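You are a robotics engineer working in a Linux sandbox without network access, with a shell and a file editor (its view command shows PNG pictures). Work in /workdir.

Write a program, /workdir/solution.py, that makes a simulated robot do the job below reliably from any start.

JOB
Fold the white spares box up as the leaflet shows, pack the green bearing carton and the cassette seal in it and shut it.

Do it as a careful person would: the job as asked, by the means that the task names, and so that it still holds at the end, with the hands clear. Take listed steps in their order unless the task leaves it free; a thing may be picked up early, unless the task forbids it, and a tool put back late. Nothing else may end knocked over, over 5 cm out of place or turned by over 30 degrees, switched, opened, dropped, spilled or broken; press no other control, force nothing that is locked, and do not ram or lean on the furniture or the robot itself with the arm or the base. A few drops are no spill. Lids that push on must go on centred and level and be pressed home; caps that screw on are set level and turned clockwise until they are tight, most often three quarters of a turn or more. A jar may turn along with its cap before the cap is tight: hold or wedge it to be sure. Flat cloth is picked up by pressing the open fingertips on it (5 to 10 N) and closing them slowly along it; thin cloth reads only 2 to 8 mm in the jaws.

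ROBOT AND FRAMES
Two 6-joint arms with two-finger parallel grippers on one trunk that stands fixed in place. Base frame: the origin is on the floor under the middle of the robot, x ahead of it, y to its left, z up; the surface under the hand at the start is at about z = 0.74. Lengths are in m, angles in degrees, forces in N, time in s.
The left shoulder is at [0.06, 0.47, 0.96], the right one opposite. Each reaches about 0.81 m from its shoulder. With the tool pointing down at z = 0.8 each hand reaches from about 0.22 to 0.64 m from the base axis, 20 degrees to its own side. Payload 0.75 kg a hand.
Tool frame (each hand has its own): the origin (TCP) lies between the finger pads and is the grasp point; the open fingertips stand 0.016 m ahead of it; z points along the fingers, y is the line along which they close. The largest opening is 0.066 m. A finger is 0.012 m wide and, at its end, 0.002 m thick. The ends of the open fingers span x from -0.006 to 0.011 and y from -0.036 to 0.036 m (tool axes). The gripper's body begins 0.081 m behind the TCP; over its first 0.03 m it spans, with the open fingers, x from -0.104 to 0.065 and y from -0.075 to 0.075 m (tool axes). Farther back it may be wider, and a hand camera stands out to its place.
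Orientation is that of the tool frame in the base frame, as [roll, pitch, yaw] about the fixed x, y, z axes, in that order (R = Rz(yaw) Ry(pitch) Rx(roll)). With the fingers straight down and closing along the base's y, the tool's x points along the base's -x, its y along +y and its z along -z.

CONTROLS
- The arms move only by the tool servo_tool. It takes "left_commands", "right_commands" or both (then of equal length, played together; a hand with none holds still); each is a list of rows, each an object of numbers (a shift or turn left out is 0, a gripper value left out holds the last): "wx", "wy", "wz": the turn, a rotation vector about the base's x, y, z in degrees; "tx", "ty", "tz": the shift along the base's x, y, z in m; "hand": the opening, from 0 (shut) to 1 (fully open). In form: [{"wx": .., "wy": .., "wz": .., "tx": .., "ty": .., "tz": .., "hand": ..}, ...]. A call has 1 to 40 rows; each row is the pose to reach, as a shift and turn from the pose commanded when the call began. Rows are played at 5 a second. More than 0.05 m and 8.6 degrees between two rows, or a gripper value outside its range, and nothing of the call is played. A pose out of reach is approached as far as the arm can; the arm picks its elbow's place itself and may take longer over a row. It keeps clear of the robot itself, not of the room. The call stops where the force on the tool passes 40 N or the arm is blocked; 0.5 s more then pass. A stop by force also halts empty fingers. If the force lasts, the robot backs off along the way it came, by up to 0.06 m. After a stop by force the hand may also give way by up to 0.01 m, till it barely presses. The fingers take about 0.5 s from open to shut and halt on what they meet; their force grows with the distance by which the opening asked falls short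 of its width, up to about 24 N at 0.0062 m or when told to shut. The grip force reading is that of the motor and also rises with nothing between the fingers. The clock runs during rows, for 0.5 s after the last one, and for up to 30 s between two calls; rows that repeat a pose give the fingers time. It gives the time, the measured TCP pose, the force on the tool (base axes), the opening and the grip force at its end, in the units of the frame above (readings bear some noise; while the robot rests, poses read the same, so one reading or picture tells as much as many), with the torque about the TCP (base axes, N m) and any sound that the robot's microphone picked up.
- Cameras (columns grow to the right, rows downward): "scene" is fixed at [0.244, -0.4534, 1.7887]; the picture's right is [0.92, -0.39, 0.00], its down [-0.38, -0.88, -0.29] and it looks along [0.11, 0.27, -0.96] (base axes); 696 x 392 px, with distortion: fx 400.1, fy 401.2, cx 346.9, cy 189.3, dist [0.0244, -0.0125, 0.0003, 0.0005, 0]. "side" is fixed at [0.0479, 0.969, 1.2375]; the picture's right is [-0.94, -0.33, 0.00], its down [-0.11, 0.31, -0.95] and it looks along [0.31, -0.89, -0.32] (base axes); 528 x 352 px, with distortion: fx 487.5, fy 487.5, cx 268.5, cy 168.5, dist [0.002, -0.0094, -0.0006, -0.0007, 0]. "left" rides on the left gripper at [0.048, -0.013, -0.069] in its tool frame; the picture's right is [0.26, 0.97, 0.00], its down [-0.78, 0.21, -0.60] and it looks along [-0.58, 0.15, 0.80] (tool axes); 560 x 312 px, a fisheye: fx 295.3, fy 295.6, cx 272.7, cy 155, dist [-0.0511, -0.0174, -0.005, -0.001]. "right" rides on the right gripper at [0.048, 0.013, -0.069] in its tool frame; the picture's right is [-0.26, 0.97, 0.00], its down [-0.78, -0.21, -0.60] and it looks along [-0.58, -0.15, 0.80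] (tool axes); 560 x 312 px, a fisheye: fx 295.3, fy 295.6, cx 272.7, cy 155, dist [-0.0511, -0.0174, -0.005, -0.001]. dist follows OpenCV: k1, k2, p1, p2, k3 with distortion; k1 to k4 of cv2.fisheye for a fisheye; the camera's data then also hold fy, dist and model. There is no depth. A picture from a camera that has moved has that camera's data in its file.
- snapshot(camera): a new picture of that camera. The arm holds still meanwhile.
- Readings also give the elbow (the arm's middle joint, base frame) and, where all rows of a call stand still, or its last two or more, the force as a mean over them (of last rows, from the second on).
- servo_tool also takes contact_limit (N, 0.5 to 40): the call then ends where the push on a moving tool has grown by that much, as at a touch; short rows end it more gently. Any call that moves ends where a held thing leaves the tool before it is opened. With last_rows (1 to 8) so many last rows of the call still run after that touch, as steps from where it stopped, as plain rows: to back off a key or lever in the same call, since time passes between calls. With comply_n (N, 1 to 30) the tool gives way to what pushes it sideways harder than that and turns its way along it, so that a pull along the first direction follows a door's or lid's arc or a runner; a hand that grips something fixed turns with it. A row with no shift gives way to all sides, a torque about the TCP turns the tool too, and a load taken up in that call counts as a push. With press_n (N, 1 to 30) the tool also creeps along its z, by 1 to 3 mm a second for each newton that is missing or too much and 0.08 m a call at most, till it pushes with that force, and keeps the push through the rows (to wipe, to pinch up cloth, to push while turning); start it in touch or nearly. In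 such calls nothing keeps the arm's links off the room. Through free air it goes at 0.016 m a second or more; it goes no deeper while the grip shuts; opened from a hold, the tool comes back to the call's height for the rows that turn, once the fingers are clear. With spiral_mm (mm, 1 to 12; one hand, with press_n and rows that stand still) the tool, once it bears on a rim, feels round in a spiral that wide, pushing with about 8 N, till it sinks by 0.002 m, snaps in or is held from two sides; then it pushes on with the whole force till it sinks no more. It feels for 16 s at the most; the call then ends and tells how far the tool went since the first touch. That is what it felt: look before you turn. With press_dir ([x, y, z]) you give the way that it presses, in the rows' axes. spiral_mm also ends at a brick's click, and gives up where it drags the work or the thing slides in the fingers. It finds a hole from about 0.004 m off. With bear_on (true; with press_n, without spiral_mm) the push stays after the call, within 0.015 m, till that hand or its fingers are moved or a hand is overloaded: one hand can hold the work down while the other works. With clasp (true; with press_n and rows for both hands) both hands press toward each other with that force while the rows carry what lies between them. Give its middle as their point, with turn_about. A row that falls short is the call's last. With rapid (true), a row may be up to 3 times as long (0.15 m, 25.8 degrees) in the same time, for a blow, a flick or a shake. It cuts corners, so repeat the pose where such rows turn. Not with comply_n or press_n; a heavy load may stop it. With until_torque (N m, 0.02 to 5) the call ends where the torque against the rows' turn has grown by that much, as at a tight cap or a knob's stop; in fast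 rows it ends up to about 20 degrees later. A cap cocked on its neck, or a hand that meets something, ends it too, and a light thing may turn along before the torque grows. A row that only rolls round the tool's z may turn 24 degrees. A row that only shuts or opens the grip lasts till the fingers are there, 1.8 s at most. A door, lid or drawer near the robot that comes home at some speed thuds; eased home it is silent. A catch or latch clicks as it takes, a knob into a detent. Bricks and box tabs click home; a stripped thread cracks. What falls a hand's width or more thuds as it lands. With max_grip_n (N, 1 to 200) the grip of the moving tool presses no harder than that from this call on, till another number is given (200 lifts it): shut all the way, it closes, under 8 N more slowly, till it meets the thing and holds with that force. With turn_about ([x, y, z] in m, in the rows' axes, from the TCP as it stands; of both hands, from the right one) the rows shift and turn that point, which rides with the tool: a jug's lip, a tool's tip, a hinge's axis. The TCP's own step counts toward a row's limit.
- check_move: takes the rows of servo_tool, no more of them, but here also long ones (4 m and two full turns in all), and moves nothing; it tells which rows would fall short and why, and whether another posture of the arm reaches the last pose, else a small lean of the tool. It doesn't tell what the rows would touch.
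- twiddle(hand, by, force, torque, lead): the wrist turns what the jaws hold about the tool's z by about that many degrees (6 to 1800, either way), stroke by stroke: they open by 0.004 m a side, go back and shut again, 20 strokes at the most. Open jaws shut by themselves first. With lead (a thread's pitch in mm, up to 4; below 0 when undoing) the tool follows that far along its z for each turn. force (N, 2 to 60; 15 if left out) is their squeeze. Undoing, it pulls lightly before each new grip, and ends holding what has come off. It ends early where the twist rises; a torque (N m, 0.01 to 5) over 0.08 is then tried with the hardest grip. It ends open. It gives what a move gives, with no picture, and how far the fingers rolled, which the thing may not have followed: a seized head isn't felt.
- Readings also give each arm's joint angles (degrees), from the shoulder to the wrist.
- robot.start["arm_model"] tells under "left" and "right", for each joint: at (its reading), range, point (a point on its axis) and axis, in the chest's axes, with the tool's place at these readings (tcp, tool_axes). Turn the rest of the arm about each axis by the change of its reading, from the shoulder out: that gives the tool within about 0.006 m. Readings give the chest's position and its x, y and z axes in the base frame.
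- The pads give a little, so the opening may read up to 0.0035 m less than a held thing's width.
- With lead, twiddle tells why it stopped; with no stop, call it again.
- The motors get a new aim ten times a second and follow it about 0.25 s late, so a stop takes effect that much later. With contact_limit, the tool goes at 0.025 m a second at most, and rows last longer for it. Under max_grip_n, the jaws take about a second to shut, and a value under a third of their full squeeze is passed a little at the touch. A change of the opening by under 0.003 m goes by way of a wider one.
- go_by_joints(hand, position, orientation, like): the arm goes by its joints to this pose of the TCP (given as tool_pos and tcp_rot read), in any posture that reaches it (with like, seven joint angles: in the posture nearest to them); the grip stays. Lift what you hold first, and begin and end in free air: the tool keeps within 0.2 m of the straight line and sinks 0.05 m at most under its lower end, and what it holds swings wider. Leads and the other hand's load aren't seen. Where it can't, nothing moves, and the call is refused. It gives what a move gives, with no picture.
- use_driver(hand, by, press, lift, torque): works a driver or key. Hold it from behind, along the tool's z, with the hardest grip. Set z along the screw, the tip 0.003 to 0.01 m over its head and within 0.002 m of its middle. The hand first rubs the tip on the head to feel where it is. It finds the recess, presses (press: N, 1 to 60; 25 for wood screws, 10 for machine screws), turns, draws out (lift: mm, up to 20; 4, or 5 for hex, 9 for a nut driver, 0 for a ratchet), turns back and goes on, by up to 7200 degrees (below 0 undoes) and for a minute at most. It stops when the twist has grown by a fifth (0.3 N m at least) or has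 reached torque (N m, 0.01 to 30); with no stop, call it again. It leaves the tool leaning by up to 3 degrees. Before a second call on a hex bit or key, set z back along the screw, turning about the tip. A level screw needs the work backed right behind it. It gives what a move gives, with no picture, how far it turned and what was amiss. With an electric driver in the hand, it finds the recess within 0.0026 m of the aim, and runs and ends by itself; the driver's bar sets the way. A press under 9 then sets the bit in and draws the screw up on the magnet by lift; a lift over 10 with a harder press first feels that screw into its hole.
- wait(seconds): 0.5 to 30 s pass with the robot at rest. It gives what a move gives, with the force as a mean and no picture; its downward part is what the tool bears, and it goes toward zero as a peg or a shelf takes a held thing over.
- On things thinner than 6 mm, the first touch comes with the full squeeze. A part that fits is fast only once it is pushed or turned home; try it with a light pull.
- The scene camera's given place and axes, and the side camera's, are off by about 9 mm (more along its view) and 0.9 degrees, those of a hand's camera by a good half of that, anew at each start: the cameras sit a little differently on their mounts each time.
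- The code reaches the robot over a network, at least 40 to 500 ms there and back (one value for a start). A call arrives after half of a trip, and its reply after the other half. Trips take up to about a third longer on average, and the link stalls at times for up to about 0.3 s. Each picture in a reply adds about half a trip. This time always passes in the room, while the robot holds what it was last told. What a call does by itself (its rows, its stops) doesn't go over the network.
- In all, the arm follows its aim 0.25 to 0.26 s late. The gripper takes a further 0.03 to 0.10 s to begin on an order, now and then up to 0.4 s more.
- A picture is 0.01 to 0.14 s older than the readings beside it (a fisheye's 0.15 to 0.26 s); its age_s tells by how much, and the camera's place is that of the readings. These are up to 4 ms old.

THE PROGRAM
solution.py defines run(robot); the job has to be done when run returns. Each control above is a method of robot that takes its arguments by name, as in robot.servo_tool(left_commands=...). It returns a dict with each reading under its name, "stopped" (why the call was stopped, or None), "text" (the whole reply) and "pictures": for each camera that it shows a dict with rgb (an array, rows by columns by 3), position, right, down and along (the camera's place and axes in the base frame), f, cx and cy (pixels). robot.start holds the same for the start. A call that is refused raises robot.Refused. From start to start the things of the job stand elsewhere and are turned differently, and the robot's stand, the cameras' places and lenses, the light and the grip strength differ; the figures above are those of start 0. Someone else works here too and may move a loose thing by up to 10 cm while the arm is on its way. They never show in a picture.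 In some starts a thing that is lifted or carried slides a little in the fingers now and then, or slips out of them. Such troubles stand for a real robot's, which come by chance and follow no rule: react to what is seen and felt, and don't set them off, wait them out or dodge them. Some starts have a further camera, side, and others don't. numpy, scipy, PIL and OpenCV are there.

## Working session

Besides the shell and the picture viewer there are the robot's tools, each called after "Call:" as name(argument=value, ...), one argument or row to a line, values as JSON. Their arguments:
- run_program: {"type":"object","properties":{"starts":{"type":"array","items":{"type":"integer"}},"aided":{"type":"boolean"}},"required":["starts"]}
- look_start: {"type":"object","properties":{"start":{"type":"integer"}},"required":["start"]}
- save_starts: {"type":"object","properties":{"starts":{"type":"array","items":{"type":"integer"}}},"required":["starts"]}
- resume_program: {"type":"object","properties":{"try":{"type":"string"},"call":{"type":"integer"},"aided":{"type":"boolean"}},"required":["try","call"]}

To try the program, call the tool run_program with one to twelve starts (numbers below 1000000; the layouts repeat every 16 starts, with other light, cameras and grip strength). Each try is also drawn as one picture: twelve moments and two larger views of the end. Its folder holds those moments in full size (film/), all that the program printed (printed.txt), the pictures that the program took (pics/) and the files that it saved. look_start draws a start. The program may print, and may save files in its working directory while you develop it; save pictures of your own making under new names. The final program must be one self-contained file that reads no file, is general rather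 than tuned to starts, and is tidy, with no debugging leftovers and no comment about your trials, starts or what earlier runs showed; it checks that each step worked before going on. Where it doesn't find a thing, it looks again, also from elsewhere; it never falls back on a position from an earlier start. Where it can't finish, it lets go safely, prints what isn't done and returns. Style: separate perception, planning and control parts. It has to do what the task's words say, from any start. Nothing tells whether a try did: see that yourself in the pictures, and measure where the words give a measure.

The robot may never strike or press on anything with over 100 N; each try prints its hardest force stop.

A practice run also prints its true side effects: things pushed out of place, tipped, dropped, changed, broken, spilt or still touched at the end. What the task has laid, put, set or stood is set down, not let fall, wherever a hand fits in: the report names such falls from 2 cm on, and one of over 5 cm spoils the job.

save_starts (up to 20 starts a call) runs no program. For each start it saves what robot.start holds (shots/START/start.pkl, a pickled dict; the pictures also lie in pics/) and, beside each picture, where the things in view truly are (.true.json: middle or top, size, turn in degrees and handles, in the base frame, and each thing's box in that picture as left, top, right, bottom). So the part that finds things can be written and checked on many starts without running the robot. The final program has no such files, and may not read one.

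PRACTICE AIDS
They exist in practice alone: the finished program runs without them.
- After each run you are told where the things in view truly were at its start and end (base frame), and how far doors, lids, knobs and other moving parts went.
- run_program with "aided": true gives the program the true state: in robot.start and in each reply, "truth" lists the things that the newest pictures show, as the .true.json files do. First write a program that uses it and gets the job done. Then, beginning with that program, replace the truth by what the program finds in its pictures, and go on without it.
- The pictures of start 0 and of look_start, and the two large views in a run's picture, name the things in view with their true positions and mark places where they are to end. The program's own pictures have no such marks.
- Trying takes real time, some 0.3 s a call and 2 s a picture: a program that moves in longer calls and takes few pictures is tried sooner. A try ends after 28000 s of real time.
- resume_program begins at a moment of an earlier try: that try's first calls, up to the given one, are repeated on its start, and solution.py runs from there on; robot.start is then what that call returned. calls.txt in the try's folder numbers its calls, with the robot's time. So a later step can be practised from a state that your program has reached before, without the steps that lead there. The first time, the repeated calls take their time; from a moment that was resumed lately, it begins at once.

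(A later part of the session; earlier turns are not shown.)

```bash
cd /workdir; cat dev/c_percept.py
```

```text
# ======================================================================================
# Perception: one filter holds the box's place and folds, and the errors of arms and cameras
# ======================================================================================

RAD = np.pi / 180


def profiles(image, pixels, normal, offsets):
    spots = pixels[:, None] + normal[:, None] * offsets[None, :, None]
    return map_coordinates(image, [spots[..., 1], spots[..., 0]], order=1, mode="constant", cval=np.nan)


def peaks(score, offsets):
    """Offset and height of the best inner peak in each row; height 0 where there is none."""
    with np.errstate(invalid="ignore"):
        inner = (score[:, 1:-1] >= score[:, :-2]) & (score[:, 1:-1] >= score[:, 2:])
    k = np.where(inner, score[:, 1:-1], 0).argmax(1)
    row = np.arange(len(score))
    a, b, c = (np.nan_to_num(score[row, k + i]) for i in range(3))
    fine = np.clip((a - c) / (2 * (a - 2 * b + c) - 1e-9), -0.5, 0.5)
    return offsets[k + 1] + fine * (offsets[1] - offsets[0]), np.where(inner[row, k], b, 0)


class Tracker:
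    """An iterated Kalman filter on picture edges. Lengths in m, angles in degrees."""

    def __init__(self, arms):
        self.arms = arms
        blocks = [("box", [1, 1, 3e-4, 0.05, 0.05, 90]), ("scene", [0.008] * 2 + [0.012] + [0.7] * 3),
                  ("scene jitter", [3e-4] * 3 + [0.01] * 3)] + [(name, [0.3]) for name in CREASES]
        for hand in HANDS:
            blocks += [(hand + " joints", [0.8, 0.8, 0.8, 2.5, 2.5, 2.5]), (hand + " tool", [0.002] * 3),
                       (hand + " mount", [0.005] * 3 + [0.4] * 3), (hand + " local", [0.0012] * 3 + [0.2] * 3)]
        ends = np.cumsum([len(sigma) for _, sigma in blocks])
        self.at = {name: np.arange(end - len(sigma), end) for (name, sigma), end in zip(blocks, ends)}
        self.sigma = np.concatenate([sigma for _, sigma in blocks])
        self.x, self.P = np.zeros(ends[-1]), np.diag(self.sigma ** 2)
        self.x[2] = TABLE_Z + CARD / 2
        self.seen_from = {hand: (np.zeros(3), np.eye(3)) for hand in HANDS}

    def __getitem__(self, name):
        return self.x[self.at[name]]

    def angle(self, crease):
        return float(self[crease][0])

    def spread(self, name):
        return np.sqrt(np.diag(self.P)[self.at[name]])

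    def forget(self, index, value, sigma):
        self.x[index] = value
        self.P[index, :] = self.P[:, index] = 0
        self.P[index, index] = np.square(sigma)

    def expect(self, crease, angle, sigma):
        self.forget(self.at[crease], angle, sigma)

    def loosen(self, shift, twist):
        """The box may have slid."""
        self.P[[0, 1, 5], [0, 1, 5]] += np.square([shift, shift, twist])

    def box_frame(self):
        x = self["box"]
        return from_rotvec([x[3], x[4], 0]) @ rot_z(x[5]), x[:3]

    def frames(self, **changed):
        return panel_frames({**{name: self.angle(name) for name in CREASES}, **changed}, *self.box_frame())

    # ---- arms and cameras

    def kinship(self, hand, tcp, R):
        """How much of the error found in the hand's last picture holds at this pose."""
        tcp0, R0 = self.seen_from[hand]
        return np.exp(-np.linalg.norm(tcp - tcp0) / 0.25 - np.linalg.norm(R - R0) / 2.5)

    def tool_pose(self, hand, q):
        tcp, R, _, _ = self.arms[hand].kin.forward(q + self[hand + " joints"])
        local = self[hand + " local"] * self.kinship(hand, *self.arms[hand].kin.forward(q)[:2])
        return tcp + R @ self[hand + " tool"] + local[:3], from_rotvec(local[3:]) @ R

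    def tip_pose(self, hand, q):
        tcp, R = self.tool_pose(hand, q)
        return tcp + R[:, 2] * TIP_AHEAD, R

    def joints_for(self, hand, tip, R):
        kin, local = self.arms[hand].kin, np.zeros(6)
        for _ in range(2):
            plain = from_rotvec(-local[3:]) @ R
            tcp = tip - R[:, 2] * TIP_AHEAD - local[:3] - plain @ self[hand + " tool"]
            q = kin.inverse(tcp, plain) - self[hand + " joints"]
            local = self[hand + " local"] * self.kinship(hand, *kin.forward(q)[:2])
        return q

    def take_in(self, name, picture):
        """Make a camera of a new picture, and renew the part of its error that is not lasting."""
        camera = Camera(picture)
        camera.name, camera.given = name, (camera.place, camera.axes)
        camera.light = gaussian_filter(np.log(camera.rgb.mean(2) + 6), 0.7)
        if name == "scene":
            index, keep = self.at["scene jitter"], 0.0
        else:
            place, axes = camera_mount(name)
            R = camera.axes @ axes.T
            tcp = camera.place - R @ place
            camera.q, camera.width = self.arms[name].kin.inverse(tcp, R), self.arms[name].width
            index, keep = self.at[name + " local"], 0.97 * self.kinship(name, tcp, R)
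            self.seen_from[name] = (tcp, R)
        self.x[index] *= keep
        self.P[index, :] *= keep
        self.P[:, index] *= keep
        self.P[index, index] += (1 - keep ** 2) * self.sigma[index] ** 2
        self.place(camera)
        return camera

    def place(self, camera):
        """Put a camera where the filter has it; return how its shift and turn follow from the state."""
        A = np.zeros((6, len(self.x)))
        if camera.name == "scene":
            error = self["scene"] + self["scene jitter"]
            camera.place, camera.axes = camera.given[0] + error[:3], from_rotvec(error[3:]) @ camera.given[1]
            A[:, self.at["scene"]] = A[:, self.at["scene jitter"]] = np.diag([1, 1, 1, RAD, RAD, RAD])
            return A
        hand = camera.name
        (tcp, R), (place, axes), mount = self.tool_pose(hand, camera.q), camera_mount(hand), self[hand + " mount"]
        camera.place, camera.axes = tcp + R @ (place + mount[:3]), R @ from_rotvec(mount[3:]) @ axes
        _, _, points, directions = self.arms[hand].kin.forward(camera.q + self[hand + " joints"])
        A[:, self.at[hand + " joints"]] = RAD * np.c_[np.cross(directions, camera.place - points), directions].T
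        A[:3, self.at[hand + " tool"]] = A[:3, self.at[hand + " mount"][:3]] = R
        A[3:, self.at[hand + " mount"][3:]] = RAD * R
        A[:3, self.at[hand + " local"][:3]] = np.eye(3)
        A[:, self.at[hand + " local"][3:]] = RAD * np.c_[np.cross(np.eye(3), camera.place - tcp), np.eye(3)].T
        return A

    def hidden(self, camera):
        """Mask of what the robot covers in a picture, and of a fisheye's dark rim."""
        mask = np.zeros(camera.rgb.shape[:2], np.uint8)
        for hand, arm in self.arms.items():
            if hand == camera.name:
                tcp, R = self.tool_pose(hand, camera.q)
                for side in (-1, 1):
                    hull = finger_hull(side, camera.width)
                    for k in (0, 4, 8):
                        cloud = hull[k:k + 8, None] + (hull[k:k + 8] - hull[k:k + 8, None]) * 0.5
                        pixels = camera.project(tcp + cloud.reshape(-1, 3) @ R.T)
                        cv2.fillConvexPoly(mask, cv2.convexHull(np.clip(pixels, -2e3, 2e3).astype(np.int32)), 1)
                continue
            tcp, R = self.tool_pose(hand, arm.q)
            joints = arm.kin.forward(arm.q + self[hand + " joints"])[2]
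            balls = hand_balls(hand, arm.width)
            balls = [(tcp + R @ b[:3], b[3] + 0.002) for b in balls] + [
                (a + (b - a) * u, 0.04 + 0.03 * near_elbow) for a, b in (joints[1:3], joints[[3, 2]])
                for u, near_elbow in zip(np.linspace(0, 1, 13), np.linspace(0, 1, 13) ** 2)]
            for centre, radius in balls:
                sight = centre - camera.place
                if unit(sight) @ camera.axes[:, 2] > 0.3 and np.linalg.norm(sight) > 1.2 * radius:
                    u = unit(np.cross(sight, camera.axes[:, 1]))
                    a = np.linspace(0, 2 * np.pi, 12)[:, None]
                    ring = centre + radius * (np.cos(a) * u + np.sin(a) * np.cross(unit(sight), u))
                    cv2.fillConvexPoly(mask, cv2.convexHull(camera.project(ring).astype(np.int32)), 1)
        if camera.fisheye:
            v, u = np.indices(mask.shape)
            mask[np.hypot(u - camera.centre[0], v - camera.centre[1]) > 0.9 * camera.focal[0]] = 1
        return cv2.dilate(mask, np.ones((5, 5) if camera.fisheye else (3, 3), np.uint8)) > 0

    # ---- fitting

    def fit(self, measure, reaches):
        """Update the state by `measure(reach)`, which gives pixel errors, their slopes and their weights."""
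        x0, information = self.x.copy(), np.linalg.inv(self.P)
        for reach in reaches:
            error, H, weight = measure(reach)
            scale, step = max(0.6, reach / 4), np.zeros(len(x0))
            for _ in range(4):
                w = weight / (1 + ((error - H @ step) / scale) ** 2) ** 1.5 / (2 * scale) ** 2
                total = information + H.T @ (H * w[:, None])
                step = np.linalg.solve(total, H.T @ (w * error) - information @ (self.x - x0))
            self.x += step
        self.P = np.linalg.inv(total)
        return np.abs(error - H @ step) < 1.2

    def fit_fingers(self, camera):
        """Find where the hand's camera sits by the outline of the open fingers; return the share that fits."""
        hand, rows = camera.name, []
        for s in (-1, 1):
            for a, b, n in (((4.8, -0.3, 16), (-4.8, -0.3, 16), 6), ((-4.8, -0.3, 16), (-15.6, 2.7, -14), 14),
                            ((4.8, 1.9, 16), (10.9, 14.9, -14), 14)):
                a, b, inside = (np.array([x, s * (500 * camera.width + y), z]) / 1000 for x, y, z in (a, b, (0, 5, 0)))
                rows += [(a + (b - a) * u, unit(b - a), unit(a + (b - a) * u - inside))
                         for u in (np.arange(n) + 1.2) / (n + 1.4)]
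        edge = [np.array(column) for column in zip(*rows)]

        def outline():
            self.place(camera)
            tcp, R = self.tool_pose(hand, camera.q)
            points = tcp + edge[0] @ R.T
            return (R, points, *camera.normals(points, edge[1] @ R.T, edge[2] @ R.T))

        def measure(reach):
            R, points, pixels, normal = outline()
            offsets = np.arange(-reach - 1.5, reach + 1.6, 0.5)
            light = np.exp(profiles(camera.light, pixels, normal, offsets))
            error, height = peaks((light[:, 4:] - light[:, :-4]) / light[:, :-4] ** 0.5, offsets[2:-2])
            slope, H = -camera.gradient(points, normal), np.zeros((len(points), len(self.x)))
            H[:, self.at[hand + " mount"]] = np.c_[slope @ R, RAD * np.cross(points - camera.place, slope) @ R]
            return error, H, 1.0 * (height > 1.5)

        _, _, pixels, normal = outline()
        shifts = np.mgrid[-40:41:2, -40:41:2].reshape(2, -1).T
        dark = np.minimum(camera.light, np.percentile(camera.light, 8) + 0.9)
        spots = [(pixels + k * normal + shifts[:, None]).round().astype(int) for k in (5, -5)]
        outer, inner = (dark[s[..., 1].clip(0, len(dark) - 1), s[..., 0]] for s in spots)
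        shift = shifts[(outer - inner).sum(1).argmax()]
        x0, information = self.x.copy(), np.linalg.inv(self.P)
        index = self.at[hand + " mount"][:3]
        slide = -(camera.axes[:, :2] @ (shift / camera.focal) * 0.095) @ self.tool_pose(hand, camera.q)[1]
        self.x[index] += slide
        self.P[index, index] += 0.004 ** 2
        share = self.fit(measure, (12, 8, 5, 3, 2)).mean()
        if share < 0.6:
            self.x, self.P = x0, np.linalg.inv(information)
        return share

    def features(self, camera, frames, chosen):
        """The chosen feature points as a picture shows them, and the kind of mark each should make."""
        index = np.nonzero(chosen)[0]
        number = np.array([list(frames).index(name) for name in F_PANEL[index]])
        Rs, ts = (np.array([frame[i] for frame in frames.values()])[number] for i in (0, 1))
        points, tangents, outward = (np.einsum("nij,nj->ni", Rs, a[index]) for a in (F_POINT, F_TANGENT, F_NORMAL))
        points, face = points + ts, Rs[:, :, 2]
        parent = np.array([frames[PANELS[name].parent or name][0][:, 2] for name in F_PANEL[index]])
        flat = (F_KIND[index] != "cut") & ((face * parent).sum(1) > 0.985)
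        bent = (F_KIND[index] == "crease") & ~flat
        sight = unit(points - camera.place)
        near_face = face * -np.sign((face * sight).sum(1))[:, None]
        outward[bent] = unit(-face[bent] - parent[bent] + 0.2 * outward[bent])
        points += np.where(bent[:, None], outward, near_face) * CARD / 2
        pixels, normal = camera.normals(points, tangents, outward)
        height, width = camera.light.shape
        seen = (pixels > 3).all(1) & (pixels < [width - 4, height - 4]).all(1) & (sight @ camera.axes[:, 2] > 0.4)
        reach, hit = first_hit(frames, camera.place, sight)
        seen &= (reach > np.linalg.norm(points - camera.place, axis=1) - 0.006) | (hit == number)
        seen &= np.abs((face * sight).sum(1)) > 0.15
        margin = np.clip(0.003 * camera.focal[0] / np.linalg.norm(points - camera.place, axis=1), 2.5, 8)[:, None]
        safe = np.where(seen[:, None], pixels, camera.centre)
        behind = first_hit(frames, camera.place, camera.rays(safe + margin * normal))[0]
        gap = behind - np.linalg.norm(points - camera.place, axis=1)
        mark = np.where(flat, "line", np.where(np.isinf(behind), "outline", "shade"))
        slit = (mark == "shade") & ~bent & (gap < 0.008)
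        seen &= ~slit & ~(bent & (mark == "shade"))
        return index[seen], points[seen], pixels[seen], normal[seen], mark[seen]

    @staticmethod
    def strength(light, mark):
        """How well each spot of a profile (half-pixel steps) shows its mark; 6 samples are lost at each end."""
        fall = light[:, 4:-8] - light[:, 8:-4] + 0 * (light[:, :-12] + light[:, 12:])
        groove = np.minimum(light[:, :-12], light[:, 12:]) - light[:, 6:-6]
        return np.where((mark == "line")[:, None], 4 * groove,
                        np.where((mark == "outline")[:, None], fall, 1.5 * np.abs(fall)))

    def fit_box(self, camera, reach, without=()):
        """Fit the box to a picture; return how many points agree and their share of those that should."""
        light = np.where(self.hidden(camera), np.nan, camera.light)
        chosen = ~np.isin(F_PANEL, [name for crease in without for name in carried_by(crease)])

        def measure(reach):
            A, frames = self.place(camera), self.frames()
            index, points, pixels, normal, mark = self.features(camera, frames, chosen)
            offsets = np.arange(-reach - 3.5, reach + 3.6, 0.5)
            score = self.strength(profiles(light, pixels, normal, offsets), mark)
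            error, height = peaks(score * np.exp(-0.5 * (offsets[6:-6] / reach) ** 2), offsets[6:-6])
            slope = camera.gradient(points, normal)
            H = -np.c_[slope, np.cross(points - camera.place, slope)] @ A
            H[:, :6] += np.c_[slope, RAD * np.cross(points - self["box"][:3], slope)]
            for name in CREASES:
                R, t = frames[name]
                lever = np.cross(points - R @ PANELS[name].pivot - t, slope) @ (R @ PANELS[name].axis)
                H[:, self.at[name][0]] = RAD * lever * F_MOVED_BY[name][index]
            weight = np.clip(height / 0.12 - 0.4, 0, 1) * np.where(mark == "outline", 1, 0.5 if reach < 9 else 0)
            clear = ~np.isnan(score[:, len(offsets) // 2 - 6])
            camera.marks = index[clear], pixels[clear], mark[clear], weight[clear]
            return error[clear], H[clear], weight[clear]

        reaches = [r for r in (45, 35, 26, 20, 15, 11, 8, 6, 4.5) if r <= reach] + [3, 3]
        agree = self.fit(measure, reaches) & (camera.marks[3] > 0)
        camera.agree = agree
        self.place(camera)
        outline = camera.marks[2] == "outline"
        return int(agree.sum()), agree[outline].sum() / max(1, outline.sum())

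    def find_blank(self, camera):
        """Search the table in the scene picture for the flat blank, and start the box's state there."""
        cell, z = 0.004, TABLE_Z + CARD
        xs, ys = np.arange(0.0, 0.95, cell), np.arange(-0.95, 0.65, cell)
        grid = np.stack([*np.meshgrid(xs, ys, indexing="ij"), np.full((len(xs), len(ys)), z)], -1)
        pixels = camera.project(grid)
        top = map_coordinates(np.where(self.hidden(camera), np.nan, camera.light), [pixels[..., 1], pixels[..., 0]],
                              order=1, cval=np.nan)
        white = np.nanpercentile(top, 96)
        top = np.nan_to_num(np.clip((top - white + 0.45) / 0.2, -1, 1)).astype(np.float32)
        best = (-np.inf,)
        for yaw in np.arange(-180, 180, 3):
            shape = np.zeros((221, 221), np.uint8)
            for panel in PANELS.values():
                corners = (panel.outline @ rot_z(yaw).T)[:, 1::-1] / cell + 110
                cv2.fillConvexPoly(shape, corners.round().astype(np.int32), 1)
            ring = cv2.dilate(shape, np.ones((11, 11), np.uint8)) - shape
            score = cv2.filter2D(top, -1, (0.5 * shape - ring).astype(np.float32), borderType=cv2.BORDER_CONSTANT)
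            i, j = np.unravel_index(score.argmax(), score.shape)
            best = max(best, (score[i, j] / (0.5 * shape.sum() + ring.sum()), xs[i], ys[j], yaw))
        self.forget([0, 1, 5], best[1:], [0.1, 0.1, 20])
        return best[0]
```

```bash
cd /workdir; cat dev/d_control.py dev/e_plan.py dev/dbg.py tmp/x.py dev/build.py
```

```text
# ======================================================================================
# Control: fingertip paths, with the joints' sag and friction made up for
# ======================================================================================

ROW_TIME = 0.2
SAG = np.array([0, 2.2, 1.8, 6.0, 2.5, 0])
FRICTION = np.array([0.15, 0.0, 0.25, 0.1, 0.2, 0.15])
LOAD_FRICTION = np.array([0, 1.8, 1.1, 3.0, 2.0, 0])
STIFFNESS = np.array([43, 265, 227, 10, 37, 10])


class Way:
    """A waypoint: the point between the fingertips, the tool's axes, the opening and the force that
    the tips are to exert (None: as before)."""

    def __init__(self, tip=None, R=None, width=None, push=None):
        self.tip, self.R, self.width, self.push = tip, R, width, push


class Arm:
    """What one arm reads, what it is meant to do, and what it was told in order to do so."""

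    def __init__(self, hand, start):
        self.hand = hand
        self.kin = Kinematics(start["arm_model"][hand], np.array(start["chest position"]))
        self.read(start)
        self.bias, self.lag = np.zeros(6), np.zeros(6)
        self.aim_width = self.width
        self.anchor()

    def read(self, reply):
        R = Rotation.from_euler("xyz", reply[self.hand + "_tcp_rot"], degrees=True).as_matrix()
        self.q = self.kin.inverse(np.array(reply[self.hand + "_tool_pos"]), R)
        self.width = reply[self.hand + "_width"]
        self.force = np.array(reply[self.hand + "_force"])

    def anchor(self):
        """Take the measured posture as the aim."""
        self.aim, self.lag, self.push = self.q.copy(), np.zeros(6), np.zeros(3)
        self.told = self.kin.forward(self.command_for(self.q, self.lag, self.push))[:2]

    def command_for(self, q, lag, push):
        levers = self.kin.levers(q)
        tcp, R, points, axes = self.kin.forward(q)
        bend = np.degrees(np.cross(axes, tcp + R[:, 2] * TIP_AHEAD - points) @ push / STIFFNESS)
        return q + bend - SAG * levers + lag * (FRICTION + LOAD_FRICTION * np.abs(levers)) - self.bias


class Motion:
    """Plays fingertip paths, given in the true frame that the tracker has worked out."""

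    def __init__(self, robot, arms, tracker):
        self.robot, self.arms, self.tracker = robot, arms, tracker
        self.reply = robot.start

    def call(self, name, **arguments):
        self.reply = getattr(self.robot, name)(**arguments)
        if "left_tool_pos" in self.reply:
            for arm in self.arms.values():
                arm.read(self.reply)
        return self.reply

    def pose(self, hand):
        """Where the fingertips are."""
        return self.tracker.tip_pose(hand, self.arms[hand].q)

    def aim(self, hand):
        """Where the fingertips are meant to be."""
        return self.tracker.tip_pose(hand, self.arms[hand].aim)

    def rows_of(self, hand, ways, speed, spin):
        """Cut a path into steps of one row's time."""
        (tip, R), width, push, steps = self.aim(hand), self.arms[hand].aim_width, self.arms[hand].push, []
        for way in ways:
            shift = np.zeros(3) if way.tip is None else np.asarray(way.tip) - tip
            swing = np.zeros(3) if way.R is None else to_rotvec(way.R @ R.T)
            grow = 0 if way.width is None else way.width - width
            load = np.zeros(3) if way.push is None else np.asarray(way.push) - push
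            seconds = max(np.linalg.norm(shift) / speed, np.linalg.norm(swing) / spin, np.linalg.norm(load) / 15, 0.01)
            count = int(np.ceil(seconds / ROW_TIME))
            steps += [(tip + shift * u, from_rotvec(swing * u) @ R, width + grow * u, push + load * u)
                      for u in np.arange(1, count + 1) / count]
            tip, R, width, push = steps[-1]
        return steps

    def move(self, speed=0.12, spin=28, free=(), options=None, **paths):
        """Play the hands' paths together. Hands named in `free` end in free air, so their error is learnt."""
        steps = {hand: self.rows_of(hand, ways, speed, spin) for hand, ways in paths.items()}
        count = max(map(len, steps.values()))
        plans, before = {}, {hand: self.arms[hand].q.copy() for hand in paths}
        for hand, rows in steps.items():
            arm, plans[hand] = self.arms[hand], []
            lag, last = arm.lag, arm.q if hand in free else arm.aim
            for tip, R, width, push in rows + rows[-1:] * (count - len(rows)):
                q = self.tracker.joints_for(hand, tip, R)
                if arm.kin.margin(q) < -4:
                    raise GiveUp(f"the {hand} hand cannot reach {np.round(tip, 3)}")
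                lag, last = np.clip(lag + (q - last) / 0.12, -1, 1), q
                plans[hand].append((q, lag, width, push, arm.kin.forward(arm.command_for(q, lag, push))[:2]))
        if not self.send(plans, options or {}):
            return False
        for hand in free:
            arm = self.arms[hand]
            error = arm.q - arm.aim
            stuck_short = (np.abs(arm.q - before[hand]) < 0.1) & (error * arm.lag > 0)
            arm.bias += np.where(stuck_short, 0, np.clip(0.8 * error, -0.6, 0.6))
        return True

    def send(self, plans, options):
        """Send the planned rows, 40 a call, halving any step that is too long for one row."""
        hands, rows = list(plans), []
        last = {hand: self.arms[hand].told for hand in hands}
        for entries in zip(*plans.values()):
            entries = dict(zip(hands, entries))
            gaps = {h: (e[4][0] - last[h][0], to_rotvec(e[4][1] @ last[h][1].T)) for h, e in entries.items()}
            parts = int(max(max(np.linalg.norm(d) / 0.049, np.linalg.norm(w) / 8.4) for d, w in gaps.values())) + 1
            rows += [{h: (*entries[h][:4], (last[h][0] + d * u, from_rotvec(w * u) @ last[h][1]))
                      for h, (d, w) in gaps.items()} for u in np.arange(1, parts + 1) / parts]
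            last = {hand: entries[hand][4] for hand in hands}
        for first in range(0, len(rows), 40):
            batch, commands = rows[first:first + 40], {}
            for hand in hands:
                p0, R0 = self.arms[hand].told
                commands[hand + "_commands"] = [
                    dict(zip(("tx", "ty", "tz", "wx", "wy", "wz", "hand"),
                             map(float, (*(p - p0), *to_rotvec(R @ R0.T), np.clip(width / FULL_OPEN, 0, 1)))))
                    for _, _, width, _, (p, R) in (row[hand] for row in batch)]
            reply = self.call("servo_tool", **commands, **options)
            for hand in hands:
                arm = self.arms[hand]
                arm.aim, arm.lag, arm.aim_width, arm.push, arm.told = batch[-1][hand]
            if reply["stopped"] or "out of reach" in reply["text"]:
                for hand in hands:
                    self.arms[hand].anchor()
                return False
        return True

    def settle(self, tolerance=0.0012, tries=4, **targets):
        """Correct hands in free air until their fingertips are at the target points."""
        for _ in range(tries):
            off = [hand for hand, tip in targets.items() if np.linalg.norm(self.pose(hand)[0] - tip) > tolerance]
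            if not off:
                return
            self.move(free=off, **{hand: [Way(targets[hand])] for hand in off})

    def go(self, speed=0.15, tolerance=None, **paths):
        """Move through free air, and settle at the end if a tolerance is given."""
        done = self.move(speed=speed, spin=35, free=list(paths), **paths)
        if done and tolerance:
            self.settle(tolerance, **{hand: self.aim(hand)[0] for hand in paths})
        return done


# ======================================================================================
# Planning: postures for the hands, in the box's frame
# ======================================================================================

class Cell:
    """The robot and what it knows, with the box's frame as the frame of work (mm, z up from the table)."""

    def __init__(self, robot):
        self.arms = {hand: Arm(hand, robot.start) for hand in HANDS}
        self.tracker = Tracker(self.arms)
        self.motion = Motion(robot, self.arms, self.tracker)

    def at(self, x, y, z):
        box = self.tracker["box"]
        return np.array([box[0], box[1], TABLE_Z]) + rot_z(box[5]) @ np.array([x, y, z]) / 1000

    def local(self, point):
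        return (point - self.at(0, 0, 0)) @ rot_z(self.tracker["box"][5]) * 1000

    def lean(self, yaw, tilt=0.0, toward=0.0):
        return rot_z(self.tracker["box"][5]) @ pointing(yaw, tilt, toward)

    def margin(self, hand, tip, R):
        return Kinematics.margin(self.tracker.joints_for(hand, tip, R))

    def picture(self, name):
        return self.tracker.take_in(name, self.motion.call("snapshot", camera=name)["pictures"][name])

    def look(self, name, reach=None, without=()):
        camera = self.picture(name)
        return self.tracker.fit_box(camera, reach or (6 if name == "scene" else 15), without)

    def park_way(self, hand):
        s = 1 if hand == "left" else -1
        return Way(np.array([0.27, s * 0.42 - 0.13 * (s < 0), 0.99]), pointing(-20 * s), FULL_OPEN)

    def view(self, hand, target, yaw, distance):
        """A posture from which the hand's camera sees `target`, as steeply as the arm allows."""
        place, axes = camera_mount(hand)
        sight = unit(axes @ [0, -0.2, 1])
        for tilt in range(-24, 45, 3):
            R = pointing(yaw, tilt, yaw)
            tip = target - R @ (sight * distance + place - EZ * TIP_AHEAD)
            if self.margin(hand, tip, R) > 8:
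                return Way(tip, R, FULL_OPEN)
        return None

    def calibrate(self):
        tracker, motion = self.tracker, self.motion
        motion.go(**{hand: [self.park_way(hand)] for hand in HANDS})
        camera = self.picture("scene")
        tracker.find_blank(camera)
        tracker.fit_box(camera, 8)
        for hand, views in (("right", [((0, -120), 20, 0.30), ((0, 0), 85, 0.24), ((60, -140), -25, 0.20)]),
                            ("left", [((0, 60), -55, 0.30), ((-30, 80), -110, 0.22), ((50, 120), -10, 0.20)])):
            for number, (spot, yaw, distance) in enumerate(views):
                way = self.view(hand, self.at(*spot, 0), yaw, distance)
                if way is None:
                    continue
                motion.go(**{hand: [way]})
                camera = self.picture(hand)
                tracker.fit_fingers(camera)
                tracker.fit_box(camera, 45 if number == 0 else 26)
            motion.go(**{hand: [self.park_way(hand)]})


# ---- development aids
import pickle, time
np.set_printoptions(precision=4,suppress=True,linewidth=170)
TRUE={'front wall':'front','wall top':'rim','inner wall':'inner','back wall':'back','lid':'lid','lid flap':'flap','left side':'far','right side':'near','left front ear':'far front ear','right front ear':'near front ear','left back ear':'far back ear','right back ear':'near back ear','left lid wing':'far wing','right lid wing':'near wing'}
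def things(o):
    t=o.get('truth',[]); return t['things'] if isinstance(t,dict) else t
def true_angles(o): return {TRUE[t['name'][17:]]:t['now'] for t in things(o) if t['name'][17:] in TRUE}
def true_box(o):
    for t in things(o):
        if t['name']=='white spares box': return np.array([*t['centre'],wrap(t['yaw']-180),t['tilt']])
def short(n): return ''.join(w[0] for w in n.split()) if ' ' in n else n
def overlay(tr,cam,scale=1):
    im=cv2.resize(cam.rgb[...,::-1].copy(),None,fx=scale,fy=scale,interpolation=cv2.INTER_CUBIC)
    idx,px,mark,w=cam.marks
    for u,a,m in zip(px,cam.agree,mark): cv2.circle(im,tuple(((u+.5)*scale-.5).round().astype(int)),1,{'outline':(0,255,0),'line':(255,255,0),'shade':(255,0,0)}[m] if a else (0,0,255),-1 if scale>1 else 0)
    return im
class Logged:
    def __init__(s,robot,n=0): s.r=robot; s.start=robot.start; s.Refused=robot.Refused; s.n=n; s.log=[]
    def __getattr__(s,name):
        def f(**k):
            o=getattr(s.r,name)(**k); s.n+=1
            if o.get('stopped') or any(w in o['text'] for w in('sound','reach','heard')): print('   !',s.n,o.get('stopped'),[l for l in o['text'].split('\n') if not l.startswith(('left_','right_','chest','time')) and 'joints allow' not in l])
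            return o
        return f
import glob,os
_fit=Tracker.fit_box
VERB=[1]
def _fit2(s,cam,reach,without=()):
    r=_fit(s,cam,reach,without)
    if VERB[0]:
        n=CUR[0].motion.robot.n if CUR else 0
        if VERB[0]>1 or r[1]<0.6: print(f'   {n} fit {cam.name} {r[0]} {r[1]:.2f}')
        cv2.imwrite(f'ov_{n:03d}_{cam.name}.jpg',overlay(s,cam,2))
    return r
Tracker.fit_box=_fit2
CUR=[]
def save(c,tag):
    rb=c.motion.robot; rep=c.motion.reply; c.motion.robot=c.motion.reply=None
    pickle.dump((c,rb.n),open(f'ck_{tag}.pkl','wb')); c.motion.robot,c.motion.reply=rb,rep; print(f'== {tag} at call {rb.n}')
class _U(pickle.Unpickler):
    def find_class(s,m,n): return globals()[n] if n in globals() and not m.startswith(('numpy','scipy','builtins')) else super().find_class(m,n)
def _dumps_ok():
    import sys,types
    m=Tracker.__module__
    if m not in sys.modules or not hasattr(sys.modules[m],'Tracker'):
        mod=types.ModuleType('solx'); mod.__dict__.update(globals()); sys.modules['solx']=mod
        for v in list(globals().values()):
            if isinstance(v,type) and v.__module__==m: v.__module__='solx'
def begin(robot,cls,ck=None):
    _dumps_ok(); CUR.clear()
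    if ck:
        run_,tag=ck; c,n=_U(open(glob.glob(f'/workdir/runs/{run_}*/ck_{tag}.pkl')[0],'rb')).load(); c.__class__=cls
        c.motion.robot=Logged(robot,n); c.motion.reply=robot.start
    else: c=cls(Logged(robot))
    CUR.append(c); return c
def where(c,tag='',hands=HANDS):
    s=f'{c.motion.robot.n:3d} {tag}'
    for h in hands:
        p=c.local(c.motion.pose(h)[0]); a=c.local(c.motion.aim(h)[0]); s+=f' | {h[0]} {p.round(1)} e{(p-a).round(1)} F{c.arms[h].force.round()} w{c.arms[h].width*1e3:.0f}'
    print(s)
def tell(c,tag='',cam='scene'):
    o=c.motion.call('snapshot',camera=cam); A=true_angles(o); b=true_box(o)
    print(f'{c.motion.robot.n:3d} {tag} TRUE',{short(k):v for k,v in A.items() if abs(v)>0.9},b); return A,b
def run(robot):
    c=begin(robot,Cell); c.calibrate(); save(c,'cal'); m=c.motion; tr=c.tracker
    print(tr['box'],true_box(robot.start))
    p0,R0=c.arms['right'].told
    for yaw,tilt in((0,0),(90,0),(90,35),(0,35)):
        R=pointing(yaw,tilt,0); w=to_rotvec(R@R0.T); res=[]
        for x in np.arange(.21,.35,.015):
            rows=[dict(zip(('tx','ty','tz','wx','wy','wz'),map(float,[*(np.array([a,-.12,z])-R[:,2]*.016-p0),*w]))) for a,z in((.36,.9),(.36,.74),(x,.74))]
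            t=m.robot.check_move(right_commands=rows)['text']
            if 'body' not in t: break
        print(yaw,tilt,round(x,3),t[-150:].replace('\n',' '))
    Rl=c.lean(-50,35,-55); Rr=c.lean(90,25,0)
    m.go(left=[Way(c.at(10,40,120),Rl,0.0),Way(c.at(10,40,20))],right=[Way(c.at(-165,-20,120),Rr,0.0),Way(c.at(-160,-20,20))]); where(c,'go')
    m.settle(left=c.at(10,40,20),right=c.at(-160,-20,20)); where(c,'settled')
    m.move(speed=.04,left=[Way(c.at(10,40,5))]); where(c,'touch',['left'])
    for f in(5,10,15):
        m.move(speed=.04,left=[Way(push=-f*EZ)]); where(c,f'f{f}',['left'])
    for z in(8,4,2,0,-2):
        m.move(speed=.04,right=[Way(c.at(-160,-20,z))]); where(c,f'z{z}',['right'])
    save(c,'down')
    for x,z in((-148,-1),(-142,0),(-137,1),(-135,6),(-132,12),(-120,20),(-96,38),(-80,35),(-65,22),(-58,10),(-65,40),(-100,80)):
        m.move(speed=.04,right=[Way(c.at(x,-20,z))]); where(c,f'{x},{z}',['right']); tell(c)
    m.call('wait',seconds=10); tell(c); tell(c,cam='side')
import sys,glob
parts=sorted(glob.glob('/workdir/dev/[a-f]_*.py'))
src=''.join(open(p).read() for p in parts)
open('/workdir/dev/core.py','w').write(src)
if len(sys.argv)>1 and sys.argv[1]=='final': open('/workdir/solution.py','w').write(src.rstrip()+'\n')
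elif len(sys.argv)>1: open('/workdir/solution.py','w').write(src+open('/workdir/dev/dbg.py').read()+open(sys.argv[1]).read())
```

```bash
cd /workdir; ls runs/008_start12 runs/008_start12/pics | head -80; cat runs/008_start12/printed.txt | cut -c1-250 | head -120; cat runs/008_start12/calls.txt | head -30; cat shots/12/pics/000_scene.true.json | head -150 | tr -d '\n ' | cut -c1-5000
```

```text
runs/008_start12:
calls.txt
ck_cal.pkl
ck_down.pkl
film
film.png
ov_002_scene.jpg
ov_004_right.jpg
ov_006_right.jpg
ov_008_right.jpg
ov_011_left.jpg
ov_013_left.jpg
ov_015_left.jpg
pics
printed.txt
solution.py

runs/008_start12/pics:
000_left.json
000_left.png
000_right.json
000_right.png
000_scene.json
000_scene.png
000_side.json
000_side.png
002_scene.json
002_scene.png
004_right.json
004_right.png
007_right.json
007_right.png
009_right.json
009_right.png
013_left.json
013_left.png
016_left.json
016_left.png
018_left.json
018_left.png
061_scene.json
061_scene.png
063_scene.json
063_scene.png
065_scene.json
065_scene.png
067_scene.json
067_scene.png
069_scene.json
069_scene.png
071_scene.json
071_scene.png
073_scene.json
073_scene.png
075_scene.json
075_scene.png
077_scene.json
077_scene.png
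079_scene.json
079_scene.png
081_scene.json
081_scene.png
083_scene.json
083_scene.png
086_scene.json
086_scene.png
087_side.json
087_side.png
== cal at call 16
[ 0.4492 -0.0954  0.7414 -0.0046  0.0065  1.593 ] [ 0.446 -0.098  0.741  2.     0.   ]
   ! 17 None ["right hand would fall short: row 3 (row 3: the arm would meet the robot's body; short by 0.032 m and 0.0 degrees; no clear posture reaches the last pose from here; it does with the tool turned by [-21.0, 21.0, 0.0] degrees about the ba
   ! 18 None ["right hand would fall short: row 3 (row 3: the arm would meet the robot's body; short by 0.016 m and 0.0 degrees; no clear posture reaches the last pose from here; it does with the tool turned by [-11.0, 11.0, 0.0] degrees about the ba
   ! 19 None ['every row is in reach']
0 0 0.24 every row is in reach
   ! 20 None ["right hand would fall short: row 3 (row 3: the arm would meet the robot's body; short by 0.045 m and 0.0 degrees; no clear posture reaches the last pose from here)"]
   ! 21 None ["right hand would fall short: row 3 (row 3: the arm would meet the robot's body; short by 0.03 m and 0.0 degrees; no clear posture reaches the last pose from here; it does with the tool turned by [0.0, 15.0, 0.0] degrees about the base 
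   ! 22 None ["right hand would fall short: row 3 (row 3: the arm would meet the robot's body; short by 0.015 m and 0.0 degrees; no clear posture reaches the last pose from here; it does with the tool turned by [-11.0, 11.0, 0.0] degrees about the ba
   ! 23 None ['every row is in reach']
90 0 0.255 every row is in reach
   ! 24 None ["right hand would fall short: row 3 (row 3: the arm would meet the robot's body; short by 0.096 m and 0.0 degrees; no clear posture reaches the last pose from here)"]
   ! 25 None ["right hand would fall short: row 3 (row 3: the arm would meet the robot's body; short by 0.081 m and 0.0 degrees; no clear posture reaches the last pose from here)"]
   ! 26 None ["right hand would fall short: row 3 (row 3: the arm would meet the robot's body; short by 0.066 m and 0.0 degrees; no clear posture reaches the last pose from here)"]
   ! 27 None ["right hand would fall short: row 3 (row 3: the arm would meet the robot's body; short by 0.05 m and 0.0 degrees; no clear posture reaches the last pose from here)"]
   ! 28 None ["right hand would fall short: row 3 (row 3: the arm would meet the robot's body; short by 0.036 m and 0.0 degrees; no clear posture reaches the last pose from here)"]
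   ! 29 None ["right hand would fall short: row 3 (row 3: the arm would meet the robot's body; short by 0.02 m and 0.0 degrees; no clear posture reaches the last pose from here; it does with the tool turned by [-17.0, 21.0, -12.0] degrees about the b
   ! 30 None ["right hand would fall short: row 3 (row 3: the arm would meet the robot's body; short by 0.005 m and 0.0 degrees; no clear posture reaches the last pose from here; it does with the tool turned by [-9.0, 11.0, -6.0] degrees about the ba
   ! 31 None ['every row is in reach']
90 35 0.315 every row is in reach
   ! 32 None ["right hand would fall short: row 3 (row 3: the arm would meet the robot's body; short by 0.078 m and 0.0 degrees; no clear posture reaches the last pose from here)"]
   ! 33 None ["right hand would fall short: row 3 (row 3: the arm would meet the robot's body; short by 0.064 m and 0.0 degrees; no clear posture reaches the last pose from here)"]
   ! 34 None ["right hand would fall short: row 3 (row 3: the arm would meet the robot's body; short by 0.048 m and 0.0 degrees; no clear posture reaches the last pose from here)"]
   ! 35 None ["right hand would fall short: row 3 (row 3: the arm would meet the robot's body; short by 0.035 m and 0.0 degrees; no clear posture reaches the last pose from here)"]
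   ! 36 None ["right hand would fall short: row 3 (row 3: the arm would meet the robot's body; short by 0.019 m and 0.0 degrees; no clear posture reaches the last pose from here; it does with the tool turned by [-17.0, 21.0, -12.0] degrees about the 
   ! 37 None ["right hand would fall short: row 3 (row 3: the arm would meet the robot's body; short by 0.004 m and 0.0 degrees; no clear posture reaches the last pose from here; it does with the tool turned by [-12.0, 0.0, -9.0] degrees about the ba
   ! 38 None ['every row is in reach']
0 35 0.3 every row is in reach
 39 go | l [12.7 41.4 19.4] e[ 2.7  1.4 -0.6] F[-6.  9.  3.] w0 | r [-155.2  -25.3   16.5] e[ 4.8 -5.3 -3.5] F[0. 1. 4.] w0
   ! 42 None ["right hand out of reach, approached as far as the arm can: row 1 (row 1: the arm would meet the robot's body; short by 0.005 m and 1.0 degrees)"]
   ! 43 None ["right hand out of reach, approached as far as the arm can: row 1 (row 1: the arm would meet the robot's body; short by 0.008 m and 0.0 degrees)"]
 43 settled | l [10.6 38.  19.9] e[0. 0. 0.] F[-7. 10.  3.] w0 | r [-155.2  -22.2   21.4] e[0. 0. 0.] F[ 4. -3. -8.] w0
 44 touch | l [10.2 36.7  9.7] e[ 0.2 -3.3  4.7] F[-6.  9. 16.] w0
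 45 f5 | l [10.3 36.6  9.5] e[ 0.3 -3.4  4.5] F[ 0.  1. 19.] w0
 46 f10 | l [10.  36.6  9.5] e[-0.  -3.4  4.5] F[-1. -1. 20.] w0
 47 f15 | l [ 9.6 37.4  9.4] e[-0.4 -2.6  4.4] F[-1.  2. 26.] w0
   ! 48 None ["right hand out of reach, approached as far as the arm can: row 1 (row 1: the arm would meet the robot's body; short by 0.012 m and 0.0 degrees)"]
 48 z8 | r [-155.4  -20.9   22.1] e[0. 0. 0.] F[ 6. -3. -7.] w0
   ! 49 None ["right hand out of reach, approached as far as the arm can: row 1 (row 1: the arm would meet the robot's body; short by 0.013 m and 1.0 degrees)"]
 49 z4 | r [-155.2  -20.7   22.5] e[0. 0. 0.] F[ 4. -2. -5.] w0
   ! 50 None ["right hand out of reach, approached as far as the arm can: row 1 (row 1: the arm would meet the robot's body; short by 0.014 m and 1.0 degrees)"]
 50 z2 | r [-155.4  -20.5   23. ] e[0. 0. 0.] F[ 4. -2. -6.] w0
   ! 51 None ["right hand out of reach, approached as far as the arm can: row 1 (row 1: the arm would meet the robot's body; short by 0.015 m and 1.0 degrees)"]
 51 z0 | r [-155.5  -20.2   23.2] e[0. 0. 0.] F[ 4. -2. -5.] w0
   ! 52 None ["right hand out of reach, approached as far as the arm can: row 1 (row 1: the arm would meet the robot's body; short by 0.013 m and 1.0 degrees)"]
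 52 z-2 | r [-155.4  -19.8   23.2] e[0. 0. 0.] F[ 4. -2. -5.] w0
== down at call 52
   ! 53 None ["right hand out of reach, approached as far as the arm can: row 1 (row 1: the arm would meet the robot's body; short by 0.007 m and 0.0 degrees)"]
 53 -148,-1 | r [-155.5  -19.3   23.4] e[0. 0. 0.] F[ 3. -2. -2.] w0
 54  TRUE {} [ 0.447 -0.099  0.741  2.     0.   ]
 55 -142,0 | r [-148.7  -11.3    2.7] e[-6.7  8.7  2.7] F[-3. -6.  4.] w0
 56  TRUE {} [ 0.447 -0.099  0.741  2.     0.   ]
 57 -137,1 | r [-145.    -9.6    3.4] e[-8.  10.4  2.4] F[-4. -7.  4.] w0
 58  TRUE {} [ 0.447 -0.099  0.741  2.     0.   ]
 59 -135,6 | r [-141.2  -10.     7.8] e[-6.2 10.   1.8] F[ 0. -2. -6.] w0
 60  TRUE {} [ 0.447 -0.099  0.741  2.     0.   ]
 61 -132,12 | r [-137.8   -9.5   14.8] e[-5.8 10.5  2.8] F[-0.  1. -6.] w0
 62  TRUE {} [ 0.447 -0.099  0.741  2.     0.   ]
 63 -120,20 | r [-127.1  -10.4   22.4] e[-7.1  9.6  2.4] F[-0. -2. -6.] w0
 64  TRUE {} [ 0.447 -0.099  0.741  2.     0.   ]
 65 -96,38 | r [-103.2  -10.2   40.3] e[-7.2  9.8  2.3] F[-1. -1. -5.] w0
 66  TRUE {} [ 0.447 -0.099  0.741  2.     0.   ]
 67 -80,35 | r [-86.7  -9.   37.7] e[-6.7 11.   2.7] F[-4. -6.  3.] w0
 68  TRUE {} [ 0.447 -0.099  0.741  2.     0.   ]
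 69 -65,22 | r [-70.6  -7.9  26. ] e[-5.6 12.1  4. ] F[-4. -6.  2.] w0
 70  TRUE {} [ 0.447 -0.099  0.741  2.     0.   ]
 71 -58,10 | r [-63.9  -8.5  12.4] e[-5.9 11.5  2.4] F[-4. -5.  3.] w0
 72  TRUE {} [ 0.447 -0.099  0.741  2.     0.   ]
 73 -65,40 | r [-72.1  -8.6  42.8] e[-7.1 11.4  2.8] F[ 5.  8. -5.] w0
 74  TRUE {} [ 0.447 -0.099  0.741  2.     0.   ]
 75 -100,80 | r [-107.7  -10.2   82.9] e[-7.7  9.8  2.9] F[ 5.  7. -4.] w0
 76  TRUE {} [ 0.447 -0.099  0.741  2.     0.   ]
 78  TRUE {} [ 0.447 -0.099  0.741  2.     0.   ]
 79  TRUE {} [ 0.447 -0.099  0.741  2.     0.   ]
1 3.4 s servo_tool
2 3.5 s snapshot
3 7.5 s servo_tool
4 7.6 s snapshot
5 10.3 s servo_tool
6 10.4 s snapshot
7 14.3 s servo_tool
8 14.4 s snapshot
9 18.1 s servo_tool
10 21.7 s servo_tool
11 21.8 s snapshot
12 24.1 s servo_tool
13 24.2 s snapshot
14 27.9 s servo_tool
15 28.0 s snapshot
16 31.9 s servo_tool
17 32.0 s check_move
18 32.1 s check_move
19 32.5 s check_move
20 32.5 s check_move
21 32.6 s check_move
22 32.7 s check_move
23 32.8 s check_move
24 32.9 s check_move
25 33.0 s check_move
26 33.1 s check_move
27 33.1 s check_move
28 33.2 s check_move
29 33.3 s check_move
30 33.4 s check_move
{"time_s":0.0,"things":[{"name":"whitesparesbox","centre":[0.446,-0.098,0.741],"size":[0.193,0.203,0.003],"yaw":-178.0,"tilt":0,"foot_top_z":[0.74,0.743],"box":[344,119,445,217]},{"name":"greenbearingcarton","centre":[0.545,0.205,0.754],"size":[0.056,0.056,0.02],"yaw":103.0,"tilt":0,"foot_top_z":[0.744,0.764],"box":[277,206,301,235]},{"name":"whitesparesboxinside","top":[0.446,-0.1,0.743],"size":[0.166,0.166],"yaw":-178.0},{"name":"cassetteseal","centre":[0.45,0.188,0.752],"size":[0.053,0.053,0.016],"yaw":-80.0,"tilt":0,"foot_top_z":[0.744,0.76],"box":[312,233,324,250]},{"name":"whitesparesboxrightside","centre":[0.325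,-0.102,0.741],"moves":"turns","axis":[-0.03,1.0,0.0],"pivot":[0.35,-0.101,0.741],"now":0.0,"shut_open":[90.0,0.0],"box":[399,163,459,229]},{"name":"whitesparesboxrightbackear","centre":[0.329,-0.228,0.741],"handles":[[0.334,-0.25,0.741]],"moves":"turns","axis":[-1.0,-0.03,0.0],"pivot":[0.327,-0.2,0.741],"now":0.0,"shut_open":[90.0,0.0],"box":[445,149,468,174]},{"name":"whitesparesboxbackwall","centre":[0.45,-0.225,0.741],"moves":"turns","axis":[-1.0,-0.03,0.0],"pivot":[0.45,-0.2,0.741],"now":-0.0,"shut_open":[90.0,0.0],"box":[392,106,456,162]},{"name":"whitesparesboxinnerwall","centre":[0.441,0.085,0.741],"handles":[[0.44,0.101,0.741]],"moves":"turns","axis":[1.0,0.03,0.0],"pivot":[0.441,0.06,0.741],"now":0.0,"shut_open":[90.0,0.0],"box":[320,186,383,244]},{"name":"blueordertray","centre":[0.497,0.196,0.746],"size":[0.11,0.21,0.012],"yaw":100.0,"tilt":0,"foot_top_z":[0.74,0.752],"box":[264,193,329,261]},{"name":"whitesparesboxwalltop","centre":[0.442,0.057,0.741],"moves":"turns","axis":[1.0,0.03,0.0],"pivot":[0.442,0.053,0.741],"now":-0.0,"shut_open":[90.0,0.0],"box":[332,184,384,232]},{"name":"whitesparesboxfrontwall","centre":[0.442,0.028,0.741],"moves":"turns","axis":[1.0,0.03,0.0],"pivot":[0.443,0.003,0.741],"now":-0.0,"shut_open":[90.0,0.0],"box":[332,171,398,231]},{"name":"whitesparesboxrightfrontear","centre":[0.321,0.025,0.741],"handles":[[0.324,0.048,0.741]],"moves":"turns","axis":[1.0,0.03,0.0],"pivot":[0.321,-0.004,0.741],"now":-0.0,"shut_open":[90.0,0.0],"box":[385,217,412,242]},{"name":"whitesparesboxleftside","centre":[0.568,-0.094,0.741],"moves":"turns","axis":[0.03,-1.0,0.0],"pivot":[0.543,-0.095,0.741],"now":0.0,"shut_open":[90.0,0.0],"box":[332,108,391,169]},{"name":"whitesparesboxleftbackear","centre":[0.572,-0.221,0.741],"handles":[[0.562,-0.242,0.741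]],"moves":"turns","axis":[-1.0,-0.03,0.0],"pivot":[0.572,-0.193,0.741],"now":0.0,"shut_open":[90.0,0.0],"box":[379,97,404,119]},{"name":"whitesparesboxrightlidwing","centre":[0.343,-0.353,0.741],"handles":[[0.329,-0.365,0.741]],"moves":"turns","axis":[-0.03,1.0,0.0],"pivot":[0.362,-0.349,0.741],"now":0.0,"shut_open":[90.0,0.0],"box":[457,116,502,149]},{"name":"whitesparesboxlid","centre":[0.454,-0.346,0.741],"moves":"turns","axis":[-1.0,-0.03,0.0],"pivot":[0.451,-0.25,0.741],"now":0.0,"shut_open":[90.0,0.0],"box":[404,61,476,148]}]}
```

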